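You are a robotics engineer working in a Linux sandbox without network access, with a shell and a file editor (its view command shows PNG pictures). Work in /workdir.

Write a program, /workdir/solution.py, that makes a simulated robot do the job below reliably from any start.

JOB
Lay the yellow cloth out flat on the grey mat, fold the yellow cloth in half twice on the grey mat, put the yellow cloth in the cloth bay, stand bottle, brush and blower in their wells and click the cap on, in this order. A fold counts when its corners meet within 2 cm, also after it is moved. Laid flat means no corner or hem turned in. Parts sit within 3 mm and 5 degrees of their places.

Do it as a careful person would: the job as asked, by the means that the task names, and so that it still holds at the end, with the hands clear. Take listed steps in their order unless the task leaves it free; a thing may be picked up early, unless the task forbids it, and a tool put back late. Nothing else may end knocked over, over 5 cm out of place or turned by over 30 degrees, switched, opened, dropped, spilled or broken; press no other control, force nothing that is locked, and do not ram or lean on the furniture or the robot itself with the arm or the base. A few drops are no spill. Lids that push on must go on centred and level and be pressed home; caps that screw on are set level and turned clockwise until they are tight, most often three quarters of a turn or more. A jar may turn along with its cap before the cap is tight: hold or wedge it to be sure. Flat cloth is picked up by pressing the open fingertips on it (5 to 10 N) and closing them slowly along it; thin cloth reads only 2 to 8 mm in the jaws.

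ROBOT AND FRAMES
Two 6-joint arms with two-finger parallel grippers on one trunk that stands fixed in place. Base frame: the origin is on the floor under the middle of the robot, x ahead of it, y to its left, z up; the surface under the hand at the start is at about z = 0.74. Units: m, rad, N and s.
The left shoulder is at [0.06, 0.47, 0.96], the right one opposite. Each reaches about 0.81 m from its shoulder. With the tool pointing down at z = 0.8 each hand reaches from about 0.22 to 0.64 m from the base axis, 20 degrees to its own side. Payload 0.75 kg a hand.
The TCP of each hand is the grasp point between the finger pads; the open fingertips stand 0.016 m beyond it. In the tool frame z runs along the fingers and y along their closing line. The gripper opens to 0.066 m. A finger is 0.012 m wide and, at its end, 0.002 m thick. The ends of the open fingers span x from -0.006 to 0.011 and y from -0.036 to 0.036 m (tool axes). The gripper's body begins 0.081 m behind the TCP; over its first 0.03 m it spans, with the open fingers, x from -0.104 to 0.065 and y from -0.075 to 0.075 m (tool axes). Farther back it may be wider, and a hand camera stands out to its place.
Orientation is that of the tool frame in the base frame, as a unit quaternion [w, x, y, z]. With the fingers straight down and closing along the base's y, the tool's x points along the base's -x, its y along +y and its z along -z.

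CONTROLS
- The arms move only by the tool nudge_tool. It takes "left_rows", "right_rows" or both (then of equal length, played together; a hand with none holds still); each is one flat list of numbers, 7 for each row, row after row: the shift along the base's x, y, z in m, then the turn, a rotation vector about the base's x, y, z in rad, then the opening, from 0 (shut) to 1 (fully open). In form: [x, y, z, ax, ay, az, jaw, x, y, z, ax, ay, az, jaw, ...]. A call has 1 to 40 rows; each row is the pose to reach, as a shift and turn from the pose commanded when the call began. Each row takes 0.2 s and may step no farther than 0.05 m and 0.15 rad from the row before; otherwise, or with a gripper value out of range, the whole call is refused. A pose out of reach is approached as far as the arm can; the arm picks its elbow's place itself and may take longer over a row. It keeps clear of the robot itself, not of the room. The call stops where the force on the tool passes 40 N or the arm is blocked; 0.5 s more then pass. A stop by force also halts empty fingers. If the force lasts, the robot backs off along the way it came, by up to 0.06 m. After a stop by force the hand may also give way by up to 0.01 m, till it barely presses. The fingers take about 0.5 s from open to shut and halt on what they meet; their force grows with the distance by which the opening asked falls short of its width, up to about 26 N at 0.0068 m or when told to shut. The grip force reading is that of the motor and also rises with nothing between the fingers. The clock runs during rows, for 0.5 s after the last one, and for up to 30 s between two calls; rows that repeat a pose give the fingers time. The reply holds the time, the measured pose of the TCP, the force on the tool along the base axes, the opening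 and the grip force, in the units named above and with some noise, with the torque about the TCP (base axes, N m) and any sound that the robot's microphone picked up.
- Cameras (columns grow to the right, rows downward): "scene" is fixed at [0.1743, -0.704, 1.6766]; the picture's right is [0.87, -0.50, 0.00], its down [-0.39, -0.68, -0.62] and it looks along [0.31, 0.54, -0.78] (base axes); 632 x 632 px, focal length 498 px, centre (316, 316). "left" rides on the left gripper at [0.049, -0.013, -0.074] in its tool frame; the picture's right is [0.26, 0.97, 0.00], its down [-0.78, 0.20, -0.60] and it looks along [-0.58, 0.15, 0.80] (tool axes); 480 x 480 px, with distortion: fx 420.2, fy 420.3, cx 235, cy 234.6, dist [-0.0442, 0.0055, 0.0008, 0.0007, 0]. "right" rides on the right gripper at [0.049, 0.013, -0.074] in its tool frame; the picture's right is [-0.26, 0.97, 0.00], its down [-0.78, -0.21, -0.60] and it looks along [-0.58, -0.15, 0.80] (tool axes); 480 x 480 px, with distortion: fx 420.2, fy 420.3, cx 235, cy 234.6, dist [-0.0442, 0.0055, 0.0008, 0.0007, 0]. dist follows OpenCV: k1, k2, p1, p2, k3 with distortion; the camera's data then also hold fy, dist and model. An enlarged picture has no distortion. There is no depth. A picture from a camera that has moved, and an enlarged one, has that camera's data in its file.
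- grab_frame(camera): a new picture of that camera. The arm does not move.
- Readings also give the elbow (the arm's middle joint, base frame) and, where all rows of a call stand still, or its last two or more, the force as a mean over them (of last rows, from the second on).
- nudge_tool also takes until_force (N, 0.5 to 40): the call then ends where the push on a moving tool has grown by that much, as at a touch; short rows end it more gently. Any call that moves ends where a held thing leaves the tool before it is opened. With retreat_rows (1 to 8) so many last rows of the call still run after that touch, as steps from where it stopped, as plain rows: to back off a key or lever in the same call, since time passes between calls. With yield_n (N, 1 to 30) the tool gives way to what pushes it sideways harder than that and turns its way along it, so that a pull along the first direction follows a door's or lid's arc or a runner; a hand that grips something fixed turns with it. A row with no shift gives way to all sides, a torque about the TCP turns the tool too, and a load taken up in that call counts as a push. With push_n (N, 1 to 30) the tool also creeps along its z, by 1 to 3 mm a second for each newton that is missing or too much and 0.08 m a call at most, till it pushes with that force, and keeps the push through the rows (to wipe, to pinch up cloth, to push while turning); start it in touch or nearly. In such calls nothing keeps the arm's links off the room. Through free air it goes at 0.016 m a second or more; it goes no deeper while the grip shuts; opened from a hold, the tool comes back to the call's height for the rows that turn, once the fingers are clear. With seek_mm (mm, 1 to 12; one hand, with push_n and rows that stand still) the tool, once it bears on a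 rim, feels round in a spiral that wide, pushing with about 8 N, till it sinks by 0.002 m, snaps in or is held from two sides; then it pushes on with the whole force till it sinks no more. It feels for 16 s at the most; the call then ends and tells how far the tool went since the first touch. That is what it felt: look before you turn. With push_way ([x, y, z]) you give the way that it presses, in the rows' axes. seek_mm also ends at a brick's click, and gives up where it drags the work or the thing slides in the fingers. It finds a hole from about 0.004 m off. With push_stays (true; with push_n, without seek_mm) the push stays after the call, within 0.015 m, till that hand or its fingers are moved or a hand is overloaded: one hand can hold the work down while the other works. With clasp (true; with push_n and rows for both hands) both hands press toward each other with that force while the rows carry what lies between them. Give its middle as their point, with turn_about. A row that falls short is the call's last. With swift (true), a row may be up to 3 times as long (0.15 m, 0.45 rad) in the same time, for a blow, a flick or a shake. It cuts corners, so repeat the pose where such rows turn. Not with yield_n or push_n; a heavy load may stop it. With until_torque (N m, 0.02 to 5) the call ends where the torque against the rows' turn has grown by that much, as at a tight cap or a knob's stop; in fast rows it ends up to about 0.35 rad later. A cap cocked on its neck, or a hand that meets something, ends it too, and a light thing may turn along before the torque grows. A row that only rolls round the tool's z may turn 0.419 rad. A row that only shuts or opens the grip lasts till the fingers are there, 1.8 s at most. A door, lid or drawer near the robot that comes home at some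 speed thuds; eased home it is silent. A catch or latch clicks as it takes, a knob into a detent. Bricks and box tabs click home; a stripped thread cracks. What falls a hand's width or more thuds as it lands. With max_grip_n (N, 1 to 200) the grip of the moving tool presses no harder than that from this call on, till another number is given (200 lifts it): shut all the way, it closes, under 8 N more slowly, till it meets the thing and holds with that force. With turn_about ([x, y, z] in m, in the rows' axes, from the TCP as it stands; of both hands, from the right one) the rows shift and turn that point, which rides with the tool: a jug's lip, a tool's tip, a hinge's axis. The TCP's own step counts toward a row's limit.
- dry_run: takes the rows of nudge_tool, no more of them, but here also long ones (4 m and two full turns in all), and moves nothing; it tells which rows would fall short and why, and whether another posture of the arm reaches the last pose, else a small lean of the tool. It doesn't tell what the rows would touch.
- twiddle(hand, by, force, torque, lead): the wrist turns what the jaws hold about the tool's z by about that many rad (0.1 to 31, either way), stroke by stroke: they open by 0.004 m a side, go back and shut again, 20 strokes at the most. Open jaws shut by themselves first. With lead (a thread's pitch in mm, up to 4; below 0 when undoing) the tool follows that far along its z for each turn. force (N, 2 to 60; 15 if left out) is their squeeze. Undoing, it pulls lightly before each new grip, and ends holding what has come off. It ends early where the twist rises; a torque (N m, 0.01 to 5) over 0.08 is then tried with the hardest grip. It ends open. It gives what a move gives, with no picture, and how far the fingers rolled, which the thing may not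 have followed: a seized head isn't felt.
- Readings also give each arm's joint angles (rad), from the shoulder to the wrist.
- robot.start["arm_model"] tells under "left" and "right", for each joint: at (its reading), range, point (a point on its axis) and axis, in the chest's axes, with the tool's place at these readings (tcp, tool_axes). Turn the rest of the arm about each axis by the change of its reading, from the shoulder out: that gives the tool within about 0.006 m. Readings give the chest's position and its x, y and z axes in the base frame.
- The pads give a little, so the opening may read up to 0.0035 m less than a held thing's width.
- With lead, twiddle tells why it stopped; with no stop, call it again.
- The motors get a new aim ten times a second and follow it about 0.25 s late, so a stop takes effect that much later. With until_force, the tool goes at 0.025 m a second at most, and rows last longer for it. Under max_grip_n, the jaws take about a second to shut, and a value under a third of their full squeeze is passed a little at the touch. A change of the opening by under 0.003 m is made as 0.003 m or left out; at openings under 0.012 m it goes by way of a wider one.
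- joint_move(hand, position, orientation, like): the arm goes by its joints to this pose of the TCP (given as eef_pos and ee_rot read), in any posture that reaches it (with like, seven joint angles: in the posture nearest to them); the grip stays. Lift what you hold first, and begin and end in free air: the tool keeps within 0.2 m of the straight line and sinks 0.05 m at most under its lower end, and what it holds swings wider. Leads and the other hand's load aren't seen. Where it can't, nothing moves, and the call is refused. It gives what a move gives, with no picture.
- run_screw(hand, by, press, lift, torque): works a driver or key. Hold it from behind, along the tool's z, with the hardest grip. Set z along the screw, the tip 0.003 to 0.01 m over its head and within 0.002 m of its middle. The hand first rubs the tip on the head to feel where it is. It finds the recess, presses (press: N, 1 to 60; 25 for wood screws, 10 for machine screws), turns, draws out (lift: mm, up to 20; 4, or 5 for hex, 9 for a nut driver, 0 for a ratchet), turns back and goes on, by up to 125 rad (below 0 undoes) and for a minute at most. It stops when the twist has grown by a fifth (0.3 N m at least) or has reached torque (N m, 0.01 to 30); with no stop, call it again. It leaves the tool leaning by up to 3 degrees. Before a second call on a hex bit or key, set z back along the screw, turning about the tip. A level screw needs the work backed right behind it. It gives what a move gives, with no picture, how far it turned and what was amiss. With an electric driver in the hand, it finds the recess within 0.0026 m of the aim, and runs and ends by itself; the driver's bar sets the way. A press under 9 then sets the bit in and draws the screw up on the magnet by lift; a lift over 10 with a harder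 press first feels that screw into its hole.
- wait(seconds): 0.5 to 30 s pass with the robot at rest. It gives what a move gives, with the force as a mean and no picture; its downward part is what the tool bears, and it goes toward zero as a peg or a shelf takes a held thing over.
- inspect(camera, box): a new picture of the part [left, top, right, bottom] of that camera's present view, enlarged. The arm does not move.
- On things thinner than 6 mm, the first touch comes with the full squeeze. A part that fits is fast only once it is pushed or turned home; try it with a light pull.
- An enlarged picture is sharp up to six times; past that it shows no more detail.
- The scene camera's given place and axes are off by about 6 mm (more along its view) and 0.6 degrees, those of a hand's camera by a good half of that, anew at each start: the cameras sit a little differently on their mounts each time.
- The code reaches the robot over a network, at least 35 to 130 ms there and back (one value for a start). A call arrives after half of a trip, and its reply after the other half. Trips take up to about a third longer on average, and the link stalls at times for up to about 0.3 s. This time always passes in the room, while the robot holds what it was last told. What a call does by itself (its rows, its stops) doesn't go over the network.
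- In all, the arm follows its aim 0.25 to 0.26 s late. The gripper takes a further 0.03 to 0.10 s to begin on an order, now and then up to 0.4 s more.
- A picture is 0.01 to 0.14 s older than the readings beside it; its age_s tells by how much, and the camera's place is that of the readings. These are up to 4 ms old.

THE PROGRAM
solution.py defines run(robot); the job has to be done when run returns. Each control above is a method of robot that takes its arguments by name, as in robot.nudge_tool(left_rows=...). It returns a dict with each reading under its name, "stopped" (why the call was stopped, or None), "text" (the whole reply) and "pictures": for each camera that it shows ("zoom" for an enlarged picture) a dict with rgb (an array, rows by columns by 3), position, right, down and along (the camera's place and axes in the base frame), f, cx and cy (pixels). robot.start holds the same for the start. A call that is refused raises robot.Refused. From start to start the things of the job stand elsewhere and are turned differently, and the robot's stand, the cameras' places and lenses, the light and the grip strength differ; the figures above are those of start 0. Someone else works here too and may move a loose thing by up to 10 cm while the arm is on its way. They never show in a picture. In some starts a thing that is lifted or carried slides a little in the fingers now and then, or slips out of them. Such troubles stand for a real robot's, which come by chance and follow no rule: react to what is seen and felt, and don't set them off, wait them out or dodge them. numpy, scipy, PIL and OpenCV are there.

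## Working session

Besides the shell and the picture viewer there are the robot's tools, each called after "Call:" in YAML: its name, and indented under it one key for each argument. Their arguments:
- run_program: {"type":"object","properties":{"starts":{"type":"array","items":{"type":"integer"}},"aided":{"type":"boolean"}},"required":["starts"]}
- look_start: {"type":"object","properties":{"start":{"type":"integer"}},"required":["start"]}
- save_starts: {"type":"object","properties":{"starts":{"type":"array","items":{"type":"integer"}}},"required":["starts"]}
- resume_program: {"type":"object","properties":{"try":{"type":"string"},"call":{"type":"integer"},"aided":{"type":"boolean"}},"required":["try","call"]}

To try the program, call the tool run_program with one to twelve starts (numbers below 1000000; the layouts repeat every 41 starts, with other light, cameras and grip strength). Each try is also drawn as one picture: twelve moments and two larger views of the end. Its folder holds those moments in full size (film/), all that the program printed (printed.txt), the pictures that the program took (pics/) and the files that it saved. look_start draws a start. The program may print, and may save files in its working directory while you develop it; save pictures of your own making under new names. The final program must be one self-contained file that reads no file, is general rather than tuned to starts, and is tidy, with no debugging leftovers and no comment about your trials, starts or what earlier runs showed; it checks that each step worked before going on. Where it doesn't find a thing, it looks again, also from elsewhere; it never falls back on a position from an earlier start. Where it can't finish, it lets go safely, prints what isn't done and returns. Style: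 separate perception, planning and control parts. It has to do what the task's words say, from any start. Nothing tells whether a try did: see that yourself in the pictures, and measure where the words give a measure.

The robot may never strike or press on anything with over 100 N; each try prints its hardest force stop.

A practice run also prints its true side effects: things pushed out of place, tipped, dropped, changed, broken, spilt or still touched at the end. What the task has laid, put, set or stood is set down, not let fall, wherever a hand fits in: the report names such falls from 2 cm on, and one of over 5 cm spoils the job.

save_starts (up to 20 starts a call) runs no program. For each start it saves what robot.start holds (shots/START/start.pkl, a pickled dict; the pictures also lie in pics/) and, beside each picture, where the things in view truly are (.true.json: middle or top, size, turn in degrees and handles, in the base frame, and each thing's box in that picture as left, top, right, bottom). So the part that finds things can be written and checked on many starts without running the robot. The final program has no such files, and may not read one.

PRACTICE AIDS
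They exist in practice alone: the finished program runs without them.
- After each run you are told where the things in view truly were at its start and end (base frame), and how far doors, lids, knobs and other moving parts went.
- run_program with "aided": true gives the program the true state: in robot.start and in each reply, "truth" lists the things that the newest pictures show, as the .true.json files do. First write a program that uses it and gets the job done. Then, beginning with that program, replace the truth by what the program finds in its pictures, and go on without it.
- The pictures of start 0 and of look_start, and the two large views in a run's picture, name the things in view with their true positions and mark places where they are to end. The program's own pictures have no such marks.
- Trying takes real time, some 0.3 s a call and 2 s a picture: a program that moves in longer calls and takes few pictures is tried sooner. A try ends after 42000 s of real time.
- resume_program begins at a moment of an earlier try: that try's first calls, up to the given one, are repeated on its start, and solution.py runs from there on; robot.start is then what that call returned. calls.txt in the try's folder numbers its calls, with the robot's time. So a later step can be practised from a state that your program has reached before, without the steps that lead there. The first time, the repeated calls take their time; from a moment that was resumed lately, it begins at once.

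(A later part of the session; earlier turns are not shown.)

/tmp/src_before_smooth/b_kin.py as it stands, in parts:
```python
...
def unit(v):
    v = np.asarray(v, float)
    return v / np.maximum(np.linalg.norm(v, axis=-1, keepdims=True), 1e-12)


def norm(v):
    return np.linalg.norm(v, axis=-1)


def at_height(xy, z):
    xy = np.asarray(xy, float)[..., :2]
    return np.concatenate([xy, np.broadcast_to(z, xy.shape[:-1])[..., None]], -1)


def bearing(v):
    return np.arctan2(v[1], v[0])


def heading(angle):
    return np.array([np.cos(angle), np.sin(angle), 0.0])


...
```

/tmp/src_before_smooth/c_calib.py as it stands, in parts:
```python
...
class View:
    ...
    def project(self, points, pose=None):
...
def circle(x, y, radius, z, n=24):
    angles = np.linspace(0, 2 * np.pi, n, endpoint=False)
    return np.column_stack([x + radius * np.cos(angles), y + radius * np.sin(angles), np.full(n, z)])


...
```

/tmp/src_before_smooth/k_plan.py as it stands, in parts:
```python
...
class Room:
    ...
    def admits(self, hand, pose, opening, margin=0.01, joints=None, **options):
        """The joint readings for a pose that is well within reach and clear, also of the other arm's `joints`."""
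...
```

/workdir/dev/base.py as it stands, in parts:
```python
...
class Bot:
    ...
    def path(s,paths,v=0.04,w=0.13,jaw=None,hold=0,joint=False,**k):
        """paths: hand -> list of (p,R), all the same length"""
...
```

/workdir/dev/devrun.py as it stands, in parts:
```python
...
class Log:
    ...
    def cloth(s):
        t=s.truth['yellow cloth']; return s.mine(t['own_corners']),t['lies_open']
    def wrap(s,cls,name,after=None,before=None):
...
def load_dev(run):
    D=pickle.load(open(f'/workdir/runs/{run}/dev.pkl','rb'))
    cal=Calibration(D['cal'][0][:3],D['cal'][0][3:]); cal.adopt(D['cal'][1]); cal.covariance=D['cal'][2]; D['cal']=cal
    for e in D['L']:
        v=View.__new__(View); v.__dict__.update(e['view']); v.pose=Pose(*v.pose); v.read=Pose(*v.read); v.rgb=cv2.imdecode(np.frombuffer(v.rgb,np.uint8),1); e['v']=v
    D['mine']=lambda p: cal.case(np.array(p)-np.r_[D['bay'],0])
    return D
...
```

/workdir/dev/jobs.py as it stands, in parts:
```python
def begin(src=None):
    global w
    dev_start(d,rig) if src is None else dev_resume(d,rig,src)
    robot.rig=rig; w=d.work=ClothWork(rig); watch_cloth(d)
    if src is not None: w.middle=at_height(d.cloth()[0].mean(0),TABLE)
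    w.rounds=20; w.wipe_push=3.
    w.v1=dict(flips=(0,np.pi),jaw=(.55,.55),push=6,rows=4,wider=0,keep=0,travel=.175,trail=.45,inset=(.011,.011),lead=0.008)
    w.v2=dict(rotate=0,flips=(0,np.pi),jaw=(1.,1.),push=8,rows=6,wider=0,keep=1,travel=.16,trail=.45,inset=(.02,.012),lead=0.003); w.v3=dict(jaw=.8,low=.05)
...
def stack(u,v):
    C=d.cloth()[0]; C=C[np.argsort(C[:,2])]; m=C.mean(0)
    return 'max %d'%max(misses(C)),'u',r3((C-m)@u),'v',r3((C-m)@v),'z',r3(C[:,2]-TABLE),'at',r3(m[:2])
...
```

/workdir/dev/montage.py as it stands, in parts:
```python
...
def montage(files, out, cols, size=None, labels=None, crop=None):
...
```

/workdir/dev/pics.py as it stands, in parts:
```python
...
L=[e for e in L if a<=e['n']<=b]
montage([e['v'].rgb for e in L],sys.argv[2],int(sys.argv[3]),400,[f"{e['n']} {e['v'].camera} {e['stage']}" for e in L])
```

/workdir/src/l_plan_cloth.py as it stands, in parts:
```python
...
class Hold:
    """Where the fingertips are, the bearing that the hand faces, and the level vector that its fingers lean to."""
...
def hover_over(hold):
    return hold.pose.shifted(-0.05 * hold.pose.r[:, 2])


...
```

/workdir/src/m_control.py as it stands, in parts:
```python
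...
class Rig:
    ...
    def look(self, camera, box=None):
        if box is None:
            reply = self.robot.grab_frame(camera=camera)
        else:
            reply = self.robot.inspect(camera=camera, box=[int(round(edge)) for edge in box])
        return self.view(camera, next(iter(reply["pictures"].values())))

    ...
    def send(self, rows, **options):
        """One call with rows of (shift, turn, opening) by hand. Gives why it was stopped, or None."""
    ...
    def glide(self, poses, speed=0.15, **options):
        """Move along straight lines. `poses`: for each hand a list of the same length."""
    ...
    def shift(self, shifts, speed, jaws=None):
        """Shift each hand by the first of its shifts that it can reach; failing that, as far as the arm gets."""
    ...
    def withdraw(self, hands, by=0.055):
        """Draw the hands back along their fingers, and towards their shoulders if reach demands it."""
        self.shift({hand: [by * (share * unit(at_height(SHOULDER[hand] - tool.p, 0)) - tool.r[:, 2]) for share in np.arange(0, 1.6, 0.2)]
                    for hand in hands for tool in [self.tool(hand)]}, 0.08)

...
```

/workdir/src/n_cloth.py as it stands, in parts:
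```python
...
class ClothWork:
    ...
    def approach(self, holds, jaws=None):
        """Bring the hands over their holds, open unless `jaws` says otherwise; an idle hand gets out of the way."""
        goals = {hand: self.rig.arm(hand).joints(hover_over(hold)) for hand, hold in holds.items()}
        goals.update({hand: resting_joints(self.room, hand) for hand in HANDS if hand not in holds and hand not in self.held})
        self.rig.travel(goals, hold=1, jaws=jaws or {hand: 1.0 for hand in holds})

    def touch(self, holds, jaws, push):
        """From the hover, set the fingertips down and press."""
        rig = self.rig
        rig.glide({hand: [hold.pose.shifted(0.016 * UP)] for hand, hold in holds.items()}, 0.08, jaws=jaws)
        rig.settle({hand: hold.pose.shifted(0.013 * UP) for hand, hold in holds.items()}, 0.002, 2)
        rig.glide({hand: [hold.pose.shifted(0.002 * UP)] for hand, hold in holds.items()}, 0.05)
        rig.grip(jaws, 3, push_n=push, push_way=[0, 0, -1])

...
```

```bash
cd /workdir; cat dev/devrun.py dev/mock.py dev/sheet.py; cat queue/all.py; cat queue/2_a.py.taken
```

```text
"""logging harness around src"""
import sys,time,traceback; sys.path.insert(0,'/workdir/dev')
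from exp import *
import lib
class Log:
    def __init__(s,robot):
        s.robot=robot; s.truth={}; s.L=[]; s.t0=time.time(); s.f=open('log.txt','w'); s.g=open('trace.txt','w'); s.clock=0; s.n=0; s.stage='start'; s.rig=None; s.events=[]
        s.note(robot.start)
        for n in ('nudge_tool','wait','grab_frame','inspect'):
            def wrapf(f):
                def g(**k):
                    r=f(**k); s.n+=1; s.note(r); s.trace(k,r); return r
                return g
            setattr(robot,n,wrapf(getattr(robot,n)))
        look=Rig.look
        def look2(rig,cam,box=None):
            v=look(rig,cam,box); s.L.append(dict(v=v,stage=s.stage,n=s.n,clock=s.clock,truth=dict(s.truth))); return v
        Rig.look=look2
    def note(s,r):
        s.clock=r.get('clock',s.clock)
        for t in r.get('truth') or []: s.truth[t['name']]=t
        if r.get('stopped'): s.p('STOP',r['stopped'])
    def trace(s,k,r):
        if 'left_wrist_force' in r: print(s.n,'%.1f'%s.clock,{a:(len(b)//7 if a.endswith('rows') else b) for a,b in k.items()},*[(h[0],r3(r[h+'_eef_pos']),[round(x) for x in r[h+'_wrist_force']],r[h+'_opening']) for h in HANDS],r.get('stopped') or '',file=s.g,flush=True)
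    def p(s,*a): print('[%d %.0f]'%(s.n,s.clock),' '.join(map(str,a)).replace('np.float64','').replace('np.True_','True').replace('np.False_','False'),file=s.f,flush=True)
    def P(s,*a): s.p(*a); print('[%.0f]'%s.clock,*a)
    def mine(s,p): return s.rig.calibration.case(np.array(p)-np.r_[s.bay,0])
    def cloth(s):
        t=s.truth['yellow cloth']; return s.mine(t['own_corners']),t['lies_open']
    def wrap(s,cls,name,after=None,before=None):
        f=getattr(cls,name)
        def g(self,*a,**k):
            if before: before(self,*a,**k)
            try: r=f(self,*a,**k)
            except Exception as e: s.p(name,'raised',repr(e)); raise
            if after: after(self,r,*a,**k)
            return r
        setattr(cls,name,g)
    def zoom(s,c,r=.3):
        v=s.scene; px=v.project(c); h=min(r*v.focal[0]/norm(c-v.pose.p),315); px=np.clip(px,h,631-h)
        return s.rig.look('scene',[px[0]-h,px[1]-h,px[0]+h,px[1]+h])
    def save(s):
        out=[]
        for e in s.L:
            d=e['v'].__dict__.copy(); d['pose']=(d['pose'].p,d['pose'].r); d['read']=(d['read'].p,d['read'].r); d['rgb']=cv2.imencode('.png',d['rgb'])[1].tobytes()
            out.append({**{k:v for k,v in e.items() if k!='v'},'view':d})
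        cal=s.rig.calibration; lf=s.rig.room.leaflet
        pickle.dump(dict(L=out,cal=(cal.rough,cal.errors,cal.covariance),bay=getattr(s,'bay',None),events=s.events,leaflet=(lf.p,lf.r)),open('dev.pkl','wb'))
        print('real',round(time.time()-s.t0))
def load_dev(run):
    D=pickle.load(open(f'/workdir/runs/{run}/dev.pkl','rb'))
    cal=Calibration(D['cal'][0][:3],D['cal'][0][3:]); cal.adopt(D['cal'][1]); cal.covariance=D['cal'][2]; D['cal']=cal
    for e in D['L']:
        v=View.__new__(View); v.__dict__.update(e['view']); v.pose=Pose(*v.pose); v.read=Pose(*v.read); v.rgb=cv2.imdecode(np.frombuffer(v.rgb,np.uint8),1); e['v']=v
    D['mine']=lambda p: cal.case(np.array(p)-np.r_[D['bay'],0])
    return D
def dev_start(d,rig):
    robot=d.robot; d.rig=rig
    V={c:rig.view(c,p) for c,p in robot.start['pictures'].items()}
    cal=rig.calibration=Calibration(*find_fixtures(list(V.values()),{h:rig.arm(h) for h in HANDS})); rig.room=Room(cal)
    cal.add(V['scene']); d.scene=V['scene']; d.bay=np.array(d.truth['cloth bay']['top'][:2])
    for h in HANDS: cal.add_fingers(V[h]); cal.add(V[h])
    views=list(V.values())
    for R,L in [((-.05,0,0,-.5,0,.42),(0,.12,0,-.3,0,.42)),((-.1,.15,.5,-.1,.3,.36),(.0,.1,.5,.2,-.5,.33)),((0,0,-.7,0,-.3,.3),(-.05,.1,-.5,.1,.6,.3)),((0,.3,.3,.2,-.6,.3),(0,.2,-.2,-.2,-.3,.4))]:
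        g={'right':plan_view(rig.room,'right',cal.case([R[0],R[1],TABLE]),R[5],None,*R[2:5])}
        g['left']=plan_view(rig.room,'left',cal.mat([L[0],L[1],TABLE]),L[5],{**rig.joints,**g} if g['right'] is not None else None,*L[2:5])
        g={h:q for h,q in g.items() if q is not None}
        rig.travel(g,hold=1)
        for h in g: views.append(rig.look(h)); cal.add(views[-1])
    lf=find_leaflet(views,cal)
    if lf is not None: rig.room.leaflet,rig.room.leaflet_half=lf,LEAFLET_HALF+.02
    d.p('doubt',[round(cal.doubt(h,cal.mat([0,.1*-SIDE[h],.78]))*1000,1) for h in HANDS],'leaflet',None if lf is None else (r3(cal.mat.inv()(lf.p)),round(np.degrees(bearing(lf.r[:,0])))))
    true_parts(d)
def watch_cloth(d):
    def state(): C,o=d.cloth(); return r3(C),o
    def held(w): 
        C=d.cloth()[0]; return {h[0]:(int(norm(C-w.rig.tip(h)).argmin()),r3(norm(C-w.rig.tip(h)).min()),r3(w.rig.tip(h)),w.rig.opening[h]) for h in w.held}
    def after_outline(w,o,*a,**k):
        C,op=d.cloth(); d.events.append(dict(kind='outline',stage=d.stage,n=d.n,points=o.points,known=o.known,centre=o.centre,area=o.area,C=C,open=op,tips=[(t.index,t.point,t.out,t.angles) for t in o.tips]))
        d.p('outline area %.2f'%(o.area/CLOTH_SIDE**2),state(),[(round(t.score,2),int(norm(C-t.point).argmin()),r3(norm((C-t.point)[:,:2]).min())) for t in o.tips if t.score>.2])
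        if o.area>.2*CLOTH_SIDE**2 and (o.area>.85*CLOTH_SIDE**2 or d.stage!='spread'):
            sh=Sheet(o); d.p('   sheet',r3(sh.sides),'ragged',r3(sh.ragged),'blunt',r3(sh.blunt),'true sides',r3(norm(C-np.roll(C,-1,0))))
    d.wrap(ClothWork,'outline',after_outline)
    d.wrap(ClothWork,'pinch',lambda w,r,*a,**k:d.p('pinched',held(w),state()),lambda w,holds,jaws,*a,**k:d.p('pinch',{h[0]:(r3(x.tip),round(x.facing,2),round(norm(x.lean),2),jaws[h]) for h,x in holds.items()},state()))
    d.wrap(ClothWork,'carry',lambda w,r,*a,**k:d.p('carried',held(w),state()))
    d.wrap(ClothWork,'stretch',lambda w,r,*a,**k:d.p('stretched',r3(r),held(w)))
    d.wrap(ClothWork,'release',lambda w,r,*a,**k:d.p('released',state()))
    def laid(w,r,*a,**k): d.p('variant',{a:round(float(b),3) for a,b in getattr(w,'v',{}).items()}); w.v={}
    d.wrap(ClothWork,'spread_once',laid)
    d.wrap(ClothWork,'shift',lambda w,r,*a,**k:d.p('shifted',state()))
    def sm(w,o,q,places): d.p('smooth',{int(k):(bool(v),r3(q.lack[k])) for k,v in places.items()},'support %.2f'%q.support,r3(q.corners[:,:2]))
    d.wrap(ClothWork,'smooth',None,sm)
    def pre(w,S,push): w.C0=d.cloth()[0]
    def stroked(w,r,S,push):
        C,op=d.cloth()
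        for h,(a,b) in S.items():
            k=norm(C-b.tip).argmin(); u=unit(b.tip-a.tip); f=lambda c:r3([(c-b.tip)@u+.012,(c-b.tip)@np.cross(UP,u),c[2]-TABLE])
            d.p('stroke',h[0],r3(a.tip[:2]),r3(b.tip[:2]),'lean %.1f'%norm(a.lean),'c%d'%k,f(w.C0[k]),'->',f(C[k]),'others',r3(np.delete(norm(C-w.C0),k)),op)
    d.wrap(ClothWork,'stroke',stroked,pre)
    d.wrap(ClothWork,'pinch_edge',lambda w,r,*a,**k:d.p('pinched',held(w),state()),lambda w,*a:d.p('pinch edge',state()))
    def hang(rig,r,*a,**k):
        if d.work.held: d.p('hang',held(d.work),state()); d.zoom(np.mean([rig.tip(h) for h in d.work.held],0)-.1*UP,.27)
    d.wrap(Rig,'wait',hang)
def misses(C):
    D=norm(C[:,None]-C[None]); return r3(D[np.triu_indices(4,1)])

def dev_resume(d,rig,run):
    """take the calibration of an earlier try"""
    d.rig=rig
    if isinstance(run,int): cal=load_cal(run); d.bay=cal.bay; pic=pickle.load(open(f'/workdir/dev/cal_{run}.pkl','rb'))[4]; lf=None
    else: D=load_dev(run); cal=D['cal']; d.bay=D['bay']; lf=Pose(*D['leaflet']); pic=pickle.load(open(f'/workdir/shots/{int(run.split("start")[1])}/start.pkl','rb'))['pictures']['scene']
    rig.calibration=cal; rig.room=Room(cal); d.scene=rig.view('scene',pic)
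    for h in HANDS:
        if d.robot.start[h+'_grasp_force']>5: rig.jaw[h]=0.
    if lf is not None: rig.room.leaflet,rig.room.leaflet_half=lf,LEAFLET_HALF+.02
    rig.look('scene'); true_parts(d)
"""kinematic stand-in for the robot: python mock.py START [file]"""
import sys,os,runpy; from copy import deepcopy; sys.path.insert(0,'/workdir/dev')
from lib import *
class Mock:
    class Refused(Exception): pass
    def __init__(s,seed):
        s.start=pickle.load(open(f'/workdir/shots/{seed}/start.pkl','rb')); V,s.T=shot(seed)
        s.start['truth']=list(s.T.values()); s.r={k:v for k,v in s.start.items() if k!='pictures'}
        s.q=rd_joints(s.start); s.held={}; s.t=0; s.n=0
        for h in HANDS: s.r[h+'_opening']=.066
    def reply(s,pics=None):
        r=dict(s.r); r['clock']=s.t; r['stopped']=None; r['pictures']=pics or {}; r['truth']=deepcopy(list(s.T.values())); s.n+=1
        for h in HANDS:
            q=s.q[h]*[SIDE[h],1,1,SIDE[h],1,SIDE[h]]; r[h+'_joint angles']=list(np.insert(q,2,0))
        return r
    def nudge_tool(s,**k):
        n=0
        for h in HANDS:
            if h+'_rows' not in k: continue
            rows=np.array(k[h+'_rows']).reshape(-1,7); assert 1<=len(rows)<=40; assert n in (0,len(rows)); n=len(rows)
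            P0=forward(h,s.q[h]); last=P0
            for row in rows:
                P=Pose(P0.p+row[:3],rot_exp(row[3:6])@P0.r); g=last.gap(P); assert g[0]<=.0505 and g[1]<=.151,('row too long',g); last=P
                q=inverse(h,P,s.q[h])
                if q is not None: s.q[h]=q
                else: print('mock: out of reach',h,P.p)
            C=s.T['yellow cloth']['own_corners']; tip=forward(h,s.q[h])(TIP)
            if rows[-1,6]<.02 and h not in s.held: s.held[h]=int(norm(np.array(C)-tip).argmin())
            if rows[-1,6]>.1: s.held.pop(h,None)
            if h in s.held: C[s.held[h]]=list(tip)
            s.r[h+'_opening']=max(.066*rows[-1,6],.003)
        s.t+=n*.2+.5
        return s.reply()
    def wait(s,seconds): s.t+=seconds; return s.reply()
    def grab_frame(s,camera):
        p=dict(s.start['pictures'][camera]); 
        if camera!='scene':
            P=forward(camera,s.q[camera])@CAMERA_MOUNT[camera]; p.update(position=P.p,right=P.r[:,0],down=P.r[:,1],along=P.r[:,2],rgb=p['rgb']*0+90)
            v=View(camera,p,s.q,None)
            if getattr(s,"rig",None): v.pose=s.rig.calibration.camera_pose(v)
            img=np.ascontiguousarray(p['rgb']); C=np.array(s.poly if getattr(s,'poly',None) is not None else s.T['yellow cloth']['own_corners']); C=at_height(C,TABLE); C=C[np.argsort([bearing(c-C.mean(0)) for c in C])]
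            pts=np.vstack([np.linspace(a,b,12) for a,b in zip(C,np.roll(C,-1,0))]); fill(img,v.project(pts),(200,170,30)); p['rgb']=img
        return s.reply({camera:p})
    def inspect(s,camera,box): return Mock.grab_frame(s,camera)
if __name__=='__main__':
    import traceback
    for seed in sys.argv[1].split(','):
        d=f'/tmp/mock_start{seed}'; os.makedirs(d,exist_ok=True); os.chdir(d); m=Mock(int(seed)); os.environ['MOCK']='1'
        print('== start',seed)
        try: runpy.run_path(sys.argv[2] if len(sys.argv)>2 else '/workdir/solution.py')['run'](m)
        except Exception: print([(f.filename.split("/")[-1],f.lineno) for f in traceback.extract_tb(sys.exc_info()[2])[1:]],repr(sys.exc_info()[1]))
        print('sim',round(m.t),'calls',m.n)
"""python sheet.py RUN out [filter]: top views at each outline event, and hang pictures"""
import sys; sys.path.insert(0,'/workdir/dev')
from devrun import *
def topimg(views,cal,c,half=.24,cell=.0012):
    n=int(2*half/cell); g=ground_grid(c[:2]-half,(n,n),cell,TABLE+.002)[::-1,::-1]
    img=np.zeros((n,n,3),np.uint8); done=np.zeros((n,n),bool)
    for v in sorted(views,key=lambda v:norm(v.pose.p[:2]-c[:2])):
        px=v.project(g); ok=v.shows(g,2)&(sample(robot_mask(v,cal.arm).astype(np.float32),px)<.01)&~done
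        img[ok]=sample(v.rgb,px,0)[ok]; done|=ok
    to=lambda p:(int((c[1]+half-p[1])/cell),int((c[0]+half-p[0])/cell))
    return img,to
def tiles(run,hang=True):
    D=load_dev(run); cal=D['cal']; out=[]; ev={e['n']:e for e in D['events'] if e['kind']=='outline'}; L=D['L']
    for i,e in enumerate(L):
        if e['v'].camera=='scene':
            if hang: out.append((e['v'].rgb,f"{e['n']} scene"))
        elif e['n'] in ev:
            E=ev[e['n']]; vs=[e['v']]; j=i-1
            while j>=0 and L[j]['v'].camera!='scene' and np.allclose(L[j]['truth']['yellow cloth']['own_corners'],e['truth']['yellow cloth']['own_corners'],atol=.002) and len(vs)<5: vs.append(L[j]['v']); j-=1
            img,to=topimg(vs,cal,E['centre'])
            for k,c in enumerate(E['C']): cv2.circle(img,to(c),5,(255,0,0),1); cv2.putText(img,str(k),tuple(np.add(to(c),6)),0,.45,(255,0,0),1)
            for t in E['tips']:
                T=Tip(*t)
                if T.score>.2: cv2.line(img,to(T.point),to(T.point+.03*T.score*T.out),(0,255,0),1)
            out.append((img,f"{e['n']} {E['stage']} {E['open']}"))
    return out
if __name__=='__main__':
    T=sum([tiles(r,'nohang' not in sys.argv) for r in sys.argv[1].split(',')],[])
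    montage([t[0] for t in T],sys.argv[2],int(sys.argv[3]) if len(sys.argv)>3 else 4,400,[t[1] for t in T])
begin()
k=[2,3,7,10,11,13,16,19,24,32,36,37].index(seed) if seed in [2,3,7,10,11,13,16,19,24,32,36,37] else 0
w.wipe_push=[3.,1.5,5.][k%3]
w.v2.update(rotate=k%2,jaw=(1.,1.),rows=[4,12][k//2%2],push=[8,12][k//4%2],keep=1-.5*(k%2))
d.P('cfg',w.wipe_push,w.v2)
class TimeUp(Exception): pass
o0=w.outline
def lim(*a,**kw):
    o=o0(*a,**kw); w.last=o
    if d.stage=='spread':
        d.zoom(o.centre,.26)
        if d.clock>(400 if o.area>.9*CLOTH_SIDE**2 else 460): raise TimeUp
    return o
w.outline=lim; d.stage='spread'
try: o=w.spread(); d.P('FLAT',d.cloth()[1],rel())
except (TimeUp,Failed) as e: o=w.last; d.P('timeup',d.cloth()[1],rel())
if o.area>.88*CLOTH_SIDE**2:
    o=f1(o); o=f2(o); o=st(o)
begin(2); w.v2.update(lead=.002,rows=5); o=f2(); sh=Sheet(o); U,V=sh.ahead,sh.across; d.P('stack',*stack(U,V),d.n)
for deep in (0.002,.008):
    C=d.cloth()[0]; goal=((C@U).min()-deep)*U+((C@V).min()-deep)*V
    vjog('left',goal,unit(U+V))
```

```bash
cd /workdir; python dev/sheet.py 030_start2 /tmp/s.png 3; python - <<'E'
import sys; sys.path.insert(0,'/workdir/dev')
from devrun import *
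D=load_dev('030_start2'); print(D['L'][-1]['truth']['yellow cloth']); print([(e['n'],e['v'].camera) for e in D['L']])
montage([e['v'].rgb for e in D['L'][-3:]],'/tmp/s2.png',3,480,['']*3)
E
cat runs/030_start2/calls.txt | tail -5; grep -n "f2\|released" runs/023_start2/log.txt | tail
```

```text
{'name': 'yellow cloth', 'centre': [0.454, -0.079, 0.746], 'corners': [[0.375, 0.002, 0.761], [0.386, -0.161, 0.76], [0.536, -0.161, 0.743], [0.53, -0.004, 0.744]], 'top_z': 0.768, 'own_corners': [[0.545, -0.025, 0.742], [0.53, -0.004, 0.744], [0.499, 0.016, 0.741], [0.527, -0.011, 0.741]], 'lies_open': 0.28}
[(1, 'scene'), (3, 'left'), (4, 'right'), (6, 'right'), (16, 'scene'), (21, 'left'), (22, 'right')]
108 180.9 s nudge_tool
109 182.6 s nudge_tool
110 187.9 s nudge_tool
111 187.9 s grab_frame
112 188.0 s grab_frame
8:[20 139] released ([[623, -45, 741], [614, -35, 745], [304, -13, 749], [306, -22, 741]], 0.48)
17:[38 182] released ([[540, -38, 741], [527, -16, 742], [517, -24, 741], [535, -34, 741]], 0.26)
20:[41 188] f2 27 [[10, -10, 1], [-2, 12, 2], [-13, 4, 1], [5, -6, 1]] 41
24:[51 215] released ([[545, -438, 753], [538, -431, 755], [520, -401, 753], [540, -434, 753]], 0.25)
```

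View /tmp/s2.png

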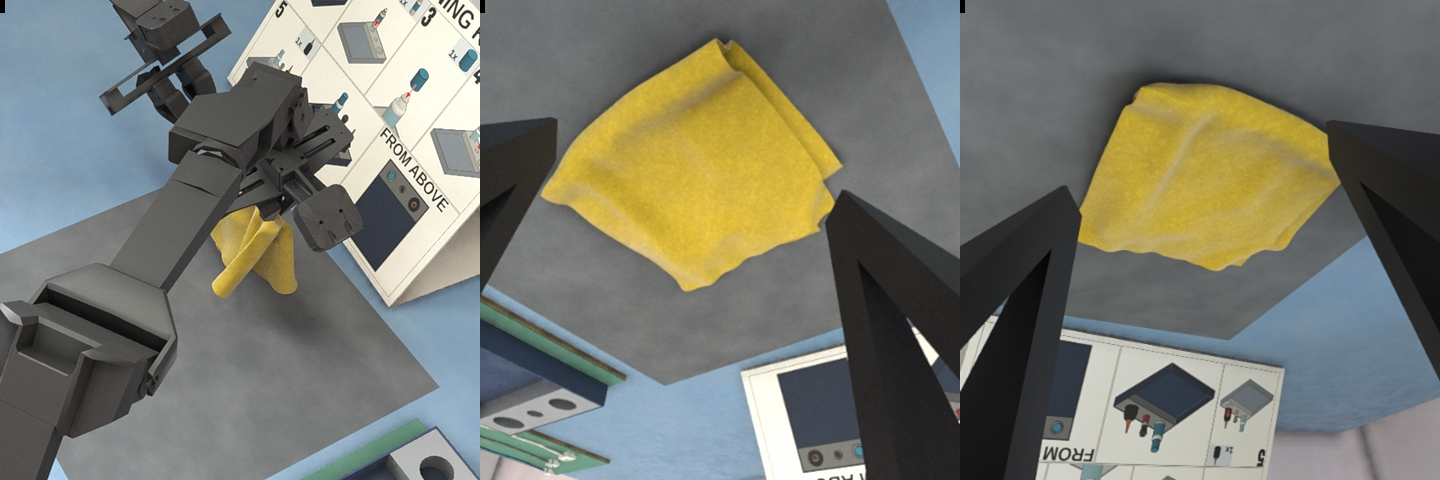

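```bash
cd /workdir; cat >> dev/jobs.py <<'E'
def level_hold(hand,point,facing,opening,lean=LEVEL):
    """fingertips level; jaws close across facing"""
    best=None
    for flip in (0,np.pi):
        home=bearing(point-SHOULDER[hand]); f=home+wrap(facing+flip-home)
        for t in sorted(np.arange(-.7,.8,.1),key=abs):
            h=Hold(point,f,t*heading(f)+lean)
            if all(rig.room.admits(hand,p,opening,.005) is not None for p in (h.pose,hover_over(h))):
                c=abs(t)+.15*abs(f-home)
                if best is None or c<best[0]: best=(c,h)
                break
    return best
def any_hand(point,facing,opening):
    o=[(b[0],hand,b[1]) for hand in HANDS for b in [level_hold(hand,point,facing,opening)] if b]
    return min(o,key=lambda x:x[0])[1:]
def gather(point,out,jaw=1.,end=.1,push=3.,rows=6,shots=True):
    hand,h=any_hand(at_height(point,TABLE),bearing(out),jaw*JAW_SPAN)
    w.approach({hand:h},{hand:jaw}); w.touch({hand:h},{hand:jaw},push)
    d.P(' down',hand,round(norm(h.lean),2),*stack(U,V))
    rig.send({hand:[(1e-4*(k%2)*UP,LEVEL,jaw+(end-jaw)*min(1,(k+1)/rows)) for k in range(rows+2)]})
    d.P(' shut',rig.opening[hand],*stack(U,V)); rig.look(hand)
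    rig.shift({hand:[.004*UP]},.03,{hand:end+.12}); rig.withdraw([hand],.04)
    d.P(' left',*stack(U,V)); rig.look(hand)
def vjog(goal,out,width=.024,push=3.,run=.035,dwell=2,speed=.03):
    """push the corners, pointing along out, back to goal"""
    end=at_height(goal,TABLE)-(width/2-.0055)*out; start=end+run*out
    hand,h=any_hand(start,bearing(out),width); jaw=width/JAW_SPAN
    w.approach({hand:h},{hand:jaw}); w.touch({hand:h},{hand:jaw},push)
    rig.glide({hand:[h.at(at_height(end,rig.tip(hand)[2])).pose]},speed,hold=dwell,push_n=push,push_way=[0,0,-1])
    d.P(' pushed',hand,r3((rig.tip(hand)-end)@out),*stack(U,V)); rig.look(hand)
    rig.glide({hand:[h.at(end+.02*out+.004*UP).pose,h.at(end+.02*out+.05*UP).pose]},.06)
    d.P(' left',*stack(U,V)); rig.look(hand)
E
cat > queue/2_a.py <<'E'
begin(2); U,V=AHEAD,LEFTWARD; d.P('stack',*stack(U,V)); D=unit(U+V)
C=d.cloth()[0]; m=C.mean(0); L=unit(U-V); mid=m+L*(((C-m)@L).max()+((C-m)@L).min())/2
gather(mid-.008*D,D)
C=d.cloth()[0]; m=C.mean(0); mid=m+L*(((C-m)@L).max()+((C-m)@L).min())/2+D*(((C-m)@D).min()-.004)
vjog(mid,D)
E
```

```text
(no output)
```

Call:
resume_program:
  try: "030_start2"
  call: 112
  aided: true

```text
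start 2: the program ran to its end; ended at 214 s after 21 calls; force stops 0; side effects: screen cloth is still touched; picture: runs/031_start2/film.png
truly, at the start (base frame, m): yellow cloth middle [0.498, 0.123, 0.76], its own corners [[0.409, 0.2, 0.75], [0.433, 0.126, 0.741], [0.521, 0.012, 0.742], [0.519, 0.205, 0.752]], 24% lying open; cloth bay top [0.473, -0.47, 0.752], turned -90.0 degrees; screen cleaner bottle middle [0.323, -0.343, 0.799], turned 158.0 degrees; red vent brush middle [0.329, -0.498, 0.79], turned -90.0 degrees; black dust blower middle [0.329, -0.565, 0.798], turned -90.0 degrees; blue spray cap middle [0.329, -0.44, 0.762], turned -90.0 degrees; cleaning board middle [0.467, -0.47, 0.744], turned -90.0 degrees; blue cleaning case middle [0.502, -0.47, 0.762], turned -90.0 degrees; white lead plug middle [0.596, -0.643, 0.752], turned 0.0 degrees
truly, at the end (base frame, m): yellow cloth middle [0.437, -0.092, 0.746], its own corners [[0.52, -0.035, 0.741], [0.51, -0.023, 0.743], [0.492, -0.006, 0.741], [0.509, -0.029, 0.742]], 28% lying open; grey mat top [0.485, -0.12, 0.74], turned -90.0 degrees; cloth bay top [0.473, -0.47, 0.752], turned -90.0 degrees; screen cleaner bottle middle [0.323, -0.343, 0.799], turned 158.0 degrees; red vent brush middle [0.329, -0.498, 0.79], turned -90.0 degrees; black dust blower middle [0.329, -0.565, 0.798], turned -90.0 degrees; blue spray cap middle [0.329, -0.44, 0.762], turned -90.0 degrees; leaflet middle [0.814, -0.009, 0.873], turned -95.0 degrees; blue cleaning case middle [0.502, -0.47, 0.762], turned -90.0 degrees; cleaning board middle [0.467, -0.47, 0.744], turned -90.0 degrees
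/workdir/queue/2_a.py 12:15:42
[188] stack max 62 u [2, -26, 20, 5] v [-5, 22, -19, 2] z [1, 1, 2, 4] at [529, -3]
[196]  down right 0.5 max 60 u [19, -25, 1, 4] v [-18, 22, -5, 2] z [0, 1, 1, 5] at [531, -2]
[199]  shut 0.007 max 18 u [2, 1, -5, 2] v [0, 1, -5, 5] z [0, 1, 3, 17] at [528, 0]
[202]  left max 57 u [18, -8, 4, -13] v [-7, 16, -3, -6] z [1, 1, 3, 49] at [522, -6]
[212]  pushed right 10 max 40 u [12, 2, -16, 2] v [-12, 1, 16, -4] z [1, 1, 1, 1] at [512, -19]
[214]  left max 40 u [12, -16, 1, 2] v [-12, 17, -6, 0] z [1, 1, 2, 3] at [512, -20]
real 188
```

```bash
cd /workdir; cat > dev/shots.py <<'E'
"""python shots.py RUN out cols [from to]: the program's pictures with the true corners"""
import sys; sys.path.insert(0,'/workdir/dev')
from devrun import *
D=load_dev(sys.argv[1]); a,b=(int(sys.argv[4]),int(sys.argv[5])) if len(sys.argv)>4 else (2,9999); I=[]; N=[]
for e in D['L']:
    if a<=e['n']<=b:
        im=e['v'].rgb.copy(); t=e['truth'].get('yellow cloth')
        if t:
            for k,p in enumerate(e['v'].project(D['mine'](t['own_corners']))): p=tuple(np.clip(p,-999,999).astype(int)); cv2.circle(im,p,3,(255,0,0),1); cv2.putText(im,str(k),(p[0]+4,p[1]-4),0,.45,(255,0,0),1)
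        I.append(im); N.append(f"{e['n']} {e['v'].camera}")
montage(I,sys.argv[2],int(sys.argv[3]),400,N)
E
python dev/shots.py 031_start2 /tmp/s.png 4; cat runs/031_start2/trace.txt | cut -c1-200
```

```text
2 191.6 {'right_rows': 14, 'left_rows': 14} ('l', [359, 417, 1059], [10, -4, 2], 0.0659) ('r', [501, -34, 807], [2, 2, 5], 0.0659) 
3 193.1 {'right_rows': 5} ('l', [359, 417, 1059], [10, -3, 3], 0.0659) ('r', [517, -15, 771], [-12, -13, 3], 0.0659) 
4 194.0 {'right_rows': 2} ('l', [359, 417, 1059], [9, -3, 2], 0.0659) ('r', [518, -13, 768], [-8, -8, 4], 0.0659) 
5 195.0 {'right_rows': 2} ('l', [358, 417, 1059], [9, -2, 2], 0.0659) ('r', [518, -15, 758], [-12, -10, 5], 0.0659) 
6 196.1 {'right_rows': 3, 'push_n': 3.0, 'push_way': [0, 0, -1]} ('l', [358, 417, 1059], [8, -2, 1], 0.0659) ('r', [520, -14, 758], [-12, -10, 8], 0.0659) 
7 199.4 {'right_rows': 8} ('l', [358, 417, 1059], [7, -2, 0], 0.0659) ('r', [522, -14, 758], [-3, -3, 6], 0.007) 
9 200.7 {'right_rows': 1} ('l', [357, 417, 1059], [6, -1, 0], 0.0659) ('r', [519, -16, 758], [13, 15, 0], 0.0148) 
10 202.2 {'right_rows': 5} ('l', [357, 417, 1059], [6, -1, 1], 0.0659) ('r', [504, -31, 786], [12, 12, -6], 0.0148) 
12 204.5 {'right_rows': 8, 'left_rows': 8} ('l', [359, 422, 1068], [0, 0, -6], 0.0659) ('r', [509, -23, 802], [-2, -2, 4], 0.0238) 
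13 206.0 {'right_rows': 5} ('l', [359, 422, 1068], [1, -2, -5], 0.0659) ('r', [526, -7, 772], [-16, -14, 3], 0.0238) 
14 207.0 {'right_rows': 2} ('l', [359, 422, 1069], [1, -1, -5], 0.0659) ('r', [528, -6, 767], [-14, -12, 4], 0.0238) 
15 207.9 {'right_rows': 2} ('l', [359, 422, 1069], [2, -1, -4], 0.0659) ('r', [526, -6, 763], [16, 16, -8], 0.0238) 
16 208.9 {'right_rows': 1} ('l', [359, 422, 1069], [2, -1, -5], 0.0659) ('r', [528, -4, 763], [-5, -4, 5], 0.0238) 
17 210.0 {'right_rows': 3, 'push_n': 3.0, 'push_way': [0, 0, -1]} ('l', [359, 422, 1070], [3, -1, -3], 0.0659) ('r', [528, -4, 757], [-4, -3, 5], 0.0238) 
18 212.4 {'right_rows': 9, 'push_n': 3.0, 'push_way': [0, 0, -1]} ('l', [360, 422, 1070], [3, -1, -2], 0.0659) ('r', [510, -25, 757], [10, 11, 7], 0.0238) 
20 214.0 {'right_rows': 5} ('l', [360, 422, 1071], [3, -2, -2], 0.0659) ('r', [505, -27, 769], [-1, 0, -7], 0.0238) 
```

View /tmp/s.png

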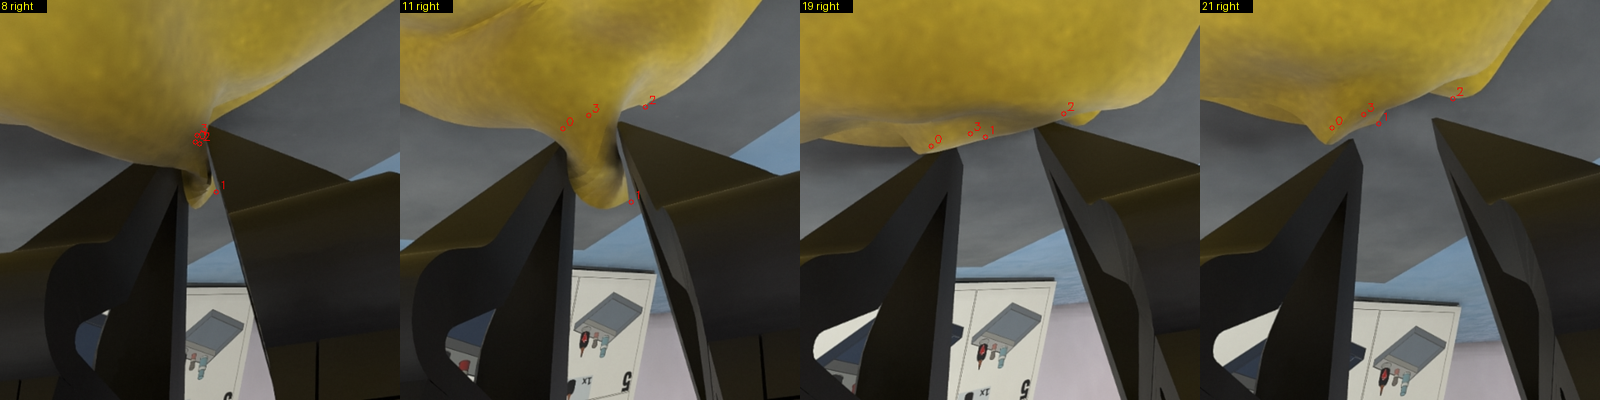

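```bash
cd /workdir; cat dev/t_f1.py; python dev/t_f1.py 02 2>&1 | cut -c1-220; python dev/t_f2.py 02 2>&1 | cut -c1-220; cat dev/t_rel.py | head -20; python dev/t_rel.py 029 | cut -c1-160 | head -50
```

```text
import sys,re,glob; import numpy as np
np.set_printoptions(precision=0,suppress=True,linewidth=200)
U=lambda v:v/np.linalg.norm(v)
for f in sorted(glob.glob(f'/workdir/runs/{sys.argv[1]}_start*/log.txt'),key=lambda f:int(f.split('start')[1].split('/')[0])):
    L=open(f).read().split('\n'); i=[k for k,l in enumerate(L) if 'FLAT' in l or 'timeup' in l][0]; L=L[i:]
    def get(key,n=0):
        l=[l for l in L if re.match(r'\[\d+ \d+\] '+key+' ',l)]
        if len(l)<=n: return None,None
        l=l[n]; C=np.array(eval(re.search(r'(\[\[.*?\]\])',l).group(1)),float); m=re.search(r'(\{.*\})',l)
        return C,(eval(m.group(1)) if m else None)
    C,h=get('pinch')
    if C is None: continue
    P,hp=get('pinched'); H,hh=get('hang'); R,_=get('released')
    c=C.mean(0); idx={(C[k,0]>c[0],C[k,1]>c[1]):k for k in range(4)}
    s=f.split('start')[1].split('/')[0]
    for hand,left in (('l',True),('r',False)):
        n,fa=idx[False,left],idx[True,left]; u=U(C[fa]-C[n]); tip=np.array(hp[hand][2])
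        print('%3s'%s,hand,'side %.0f'%np.linalg.norm(C[fa]-C[n]),'lead aim %3.0f'%((np.array(h[hand][0])-(C[n]+C[fa])/2)@u),'got %3.0f'%((tip-(C[n]+C[fa])/2)@u),'inset %3.0f'%abs(np.cross(tip-C[n],u)[2]),'open',hp[hand][3],
          'moved near %3.0f far %3.0f'%((P[n]-C[n])@u,(P[fa]-C[fa])@u),'| hang near %3.0f far %3.0f'%(hh[hand][2][2]-H[n,2],hh[hand][2][2]-H[fa,2]),'diff %3.0f'%(H[fa,2]-H[n,2]),'dx %3.0f'%(H[fa,0]-H[n,0]),'| final top-bottom',R[fa]-R[n])
/workdir/dev/t_f2.py:6: SyntaxWarning: invalid escape sequence '\d'
  print(f, re.search("'rotate': \d|$",open(f).read()).group(0),re.search("'push': \d+, 'rows': \d+|$",open(f).read()).group(0))
/workdir/dev/t_f2.py:6: SyntaxWarning: invalid escape sequence '\d'
  print(f, re.search("'rotate': \d|$",open(f).read()).group(0),re.search("'push': \d+, 'rows': \d+|$",open(f).read()).group(0))
import sys,re,glob; import numpy as np
np.set_printoptions(precision=0,suppress=True,linewidth=200)
for f in sorted(glob.glob(f'/workdir/runs/{sys.argv[1]}_start*/log.txt'),key=lambda f:int(f.split('start')[1].split('/')[0])):
    last={}; s=f.split('start')[1].split('/')[0]
    for l in open(f):
        m=re.match(r'\[(\d+) (\d+)\] (\w+) (.*)',l)
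        if not m: continue
        k,rest=m.group(3),m.group(4)
        if k in('FLAT','timeup'): break
        if k in('pinch','pinched','carried','released','hang') and 'raised' not in rest:
            C=np.array(eval(re.search(r'(\[\[.*?\]\])',rest).group(1)),float); h=re.search(r'(\{.*\})',rest); last[k]=(C,eval(h.group(1)) if h else None,m.group(1))
        if k=='variant':
            v=eval(rest)
            if not v: continue
            for hand,side in (('l',1),('r',-1)):
                if not v.get(hand): continue
                c,dist,tip,op=last['carried'][1][hand]; tip=np.array(tip); fl=np.array([-1,side,1])
                hp=last['pinched'][1].get(hand)
                print('%3s'%s,last['carried'][2],hand,'flip' if v['flip'] else '    ','pinched',hp[1],op,'hang',(last['hang'][0][c]-last['hang'][1][hand][2])*fl,'held',(last['carried'][0][c]-tip)*fl,'released',(last['released'][0][c]-[*tip[:2],740])*fl,'tipz',tip[2]-740)
  3 82 l      pinched 6 0.0022 hang [3. 6. 1.] held [-0.  2.  5.] released [12.  5.  1.] tipz 5
  3 213 l flip pinched 4 0.0017 hang [-3.  1. -2.] held [-2.  0. -3.] released [21. -6. 19.] tipz 6
  3 213 r flip pinched 4 0.0025 hang [-2. -1. -3.] held [-1. -0. -3.] released [41. -4. 18.] tipz 8
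  7 105 r      pinched 9 0.0021 hang [  3.   1. -16.] held [16.  2. -6.] released [34.  5.  1.] tipz 6
 10 81 r flip pinched 10 0.0027 hang [-8. -9.  3.] held [-10.  -6.   0.] released [-4. -9. 12.] tipz 10
 10 106 l flip pinched 7 0.0023 hang [6. 3. 5.] held [ 1. -1.  7.] released [-2.  6.  7.] tipz 3
 10 106 r flip pinched 2 0.0015 hang [-2. -0. -1.] held [-2. -1. -1.] released [28.  4. 18.] tipz 9
 10 199 r      pinched 13 0.0019 hang [13. -5.  1.] held [10. -6.  0.] released [15.  3. 13.] tipz 6
 11 76 l      pinched 25 0.0018 hang [24. -3.  4.] held [18. -9. 17.] released [38. 32.  4.] tipz 7
 11 76 r      pinched 4 0.0022 hang [3. 2. 2.] held [ 3. -0.  3.] released [16.  4.  4.] tipz 5
 13 51 l      pinched 3 0.002 hang [-0. -3. -3.] held [ 2. -2. -2.] released [8. 4. 1.] tipz 7
 16 77 r flip pinched 7 0.0021 hang [-2. -2. -5.] held [-3. -0. -6.] released [ 5. -0. 19.] tipz 12
 16 224 l flip pinched 2 0.0025 hang [ 1. -3. -1.] held [ 1. -3. -1.] released [33. -4. 10.] tipz 10
 19 95 l flip pinched 90 0.0022 hang [-46.  60. -56.] held [-65.  48.  17.] released [-52.  59.  23.] tipz 10
 19 95 r flip pinched 65 0.003 hang [-12.  56.   1.] held [-23.  56.   6.] released [ 1. 66.  6.] tipz 10
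 24 51 l      pinched 5 0.0024 hang [3. 6. 1.] held [2. 1. 5.] released [35.  1.  5.] tipz 5
 24 208 l      pinched 8 0.002 hang [5. 5. 3.] held [2. 1. 7.] released [26.  3. 10.] tipz 8
 24 208 r      pinched 6 0.002 hang [-1.  4.  1.] held [-0.  3.  0.] released [19.  9.  8.] tipz 7
 32 75 l flip pinched 28 0.0024 hang [-29.   0.  -2.] held [-20. -10.   5.] released [-34.   9.  22.] tipz 6
 32 170 l flip pinched 3 0.0019 hang [-2. -1. -3.] held [-1. -1. -3.] released [49.  8. 12.] tipz 6
 36 82 r flip pinched 46 0.0023 hang [-23. -20. -45.] held [-33. -22.  -8.] released [-40. -25.   3.] tipz 10
 36 200 l flip pinched 4 0.0021 hang [-0. -3. -2.] held [ 1. -1. -4.] released [ 8.  1. 12.] tipz 10
 36 200 r flip pinched 1 0.0023 hang [ 1. -3. -2.] held [ 2. -1. -1.] released [26.  2. 10.] tipz 10
 37 88 l      pinched 33 0.0024 hang [-19.  12. -20.] held [-25.   5.   9.] released [-29.  10.  16.] tipz 7
 37 126 l flip pinched 3 0.0028 hang [3. 2. 1.] held [1. 0. 2.] released [-21. -11.   4.] tipz 13
 37 223 l flip pinched 13 0.0018 hang [9. 9. 6.] held [ 5. -1. 13.] released [34.  8. 11.] tipz 10
 37 223 r flip pinched 10 0.0021 hang [-0.  4.  8.] held [-1.  3.  9.] released [17.  7.  9.] tipz 7
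```

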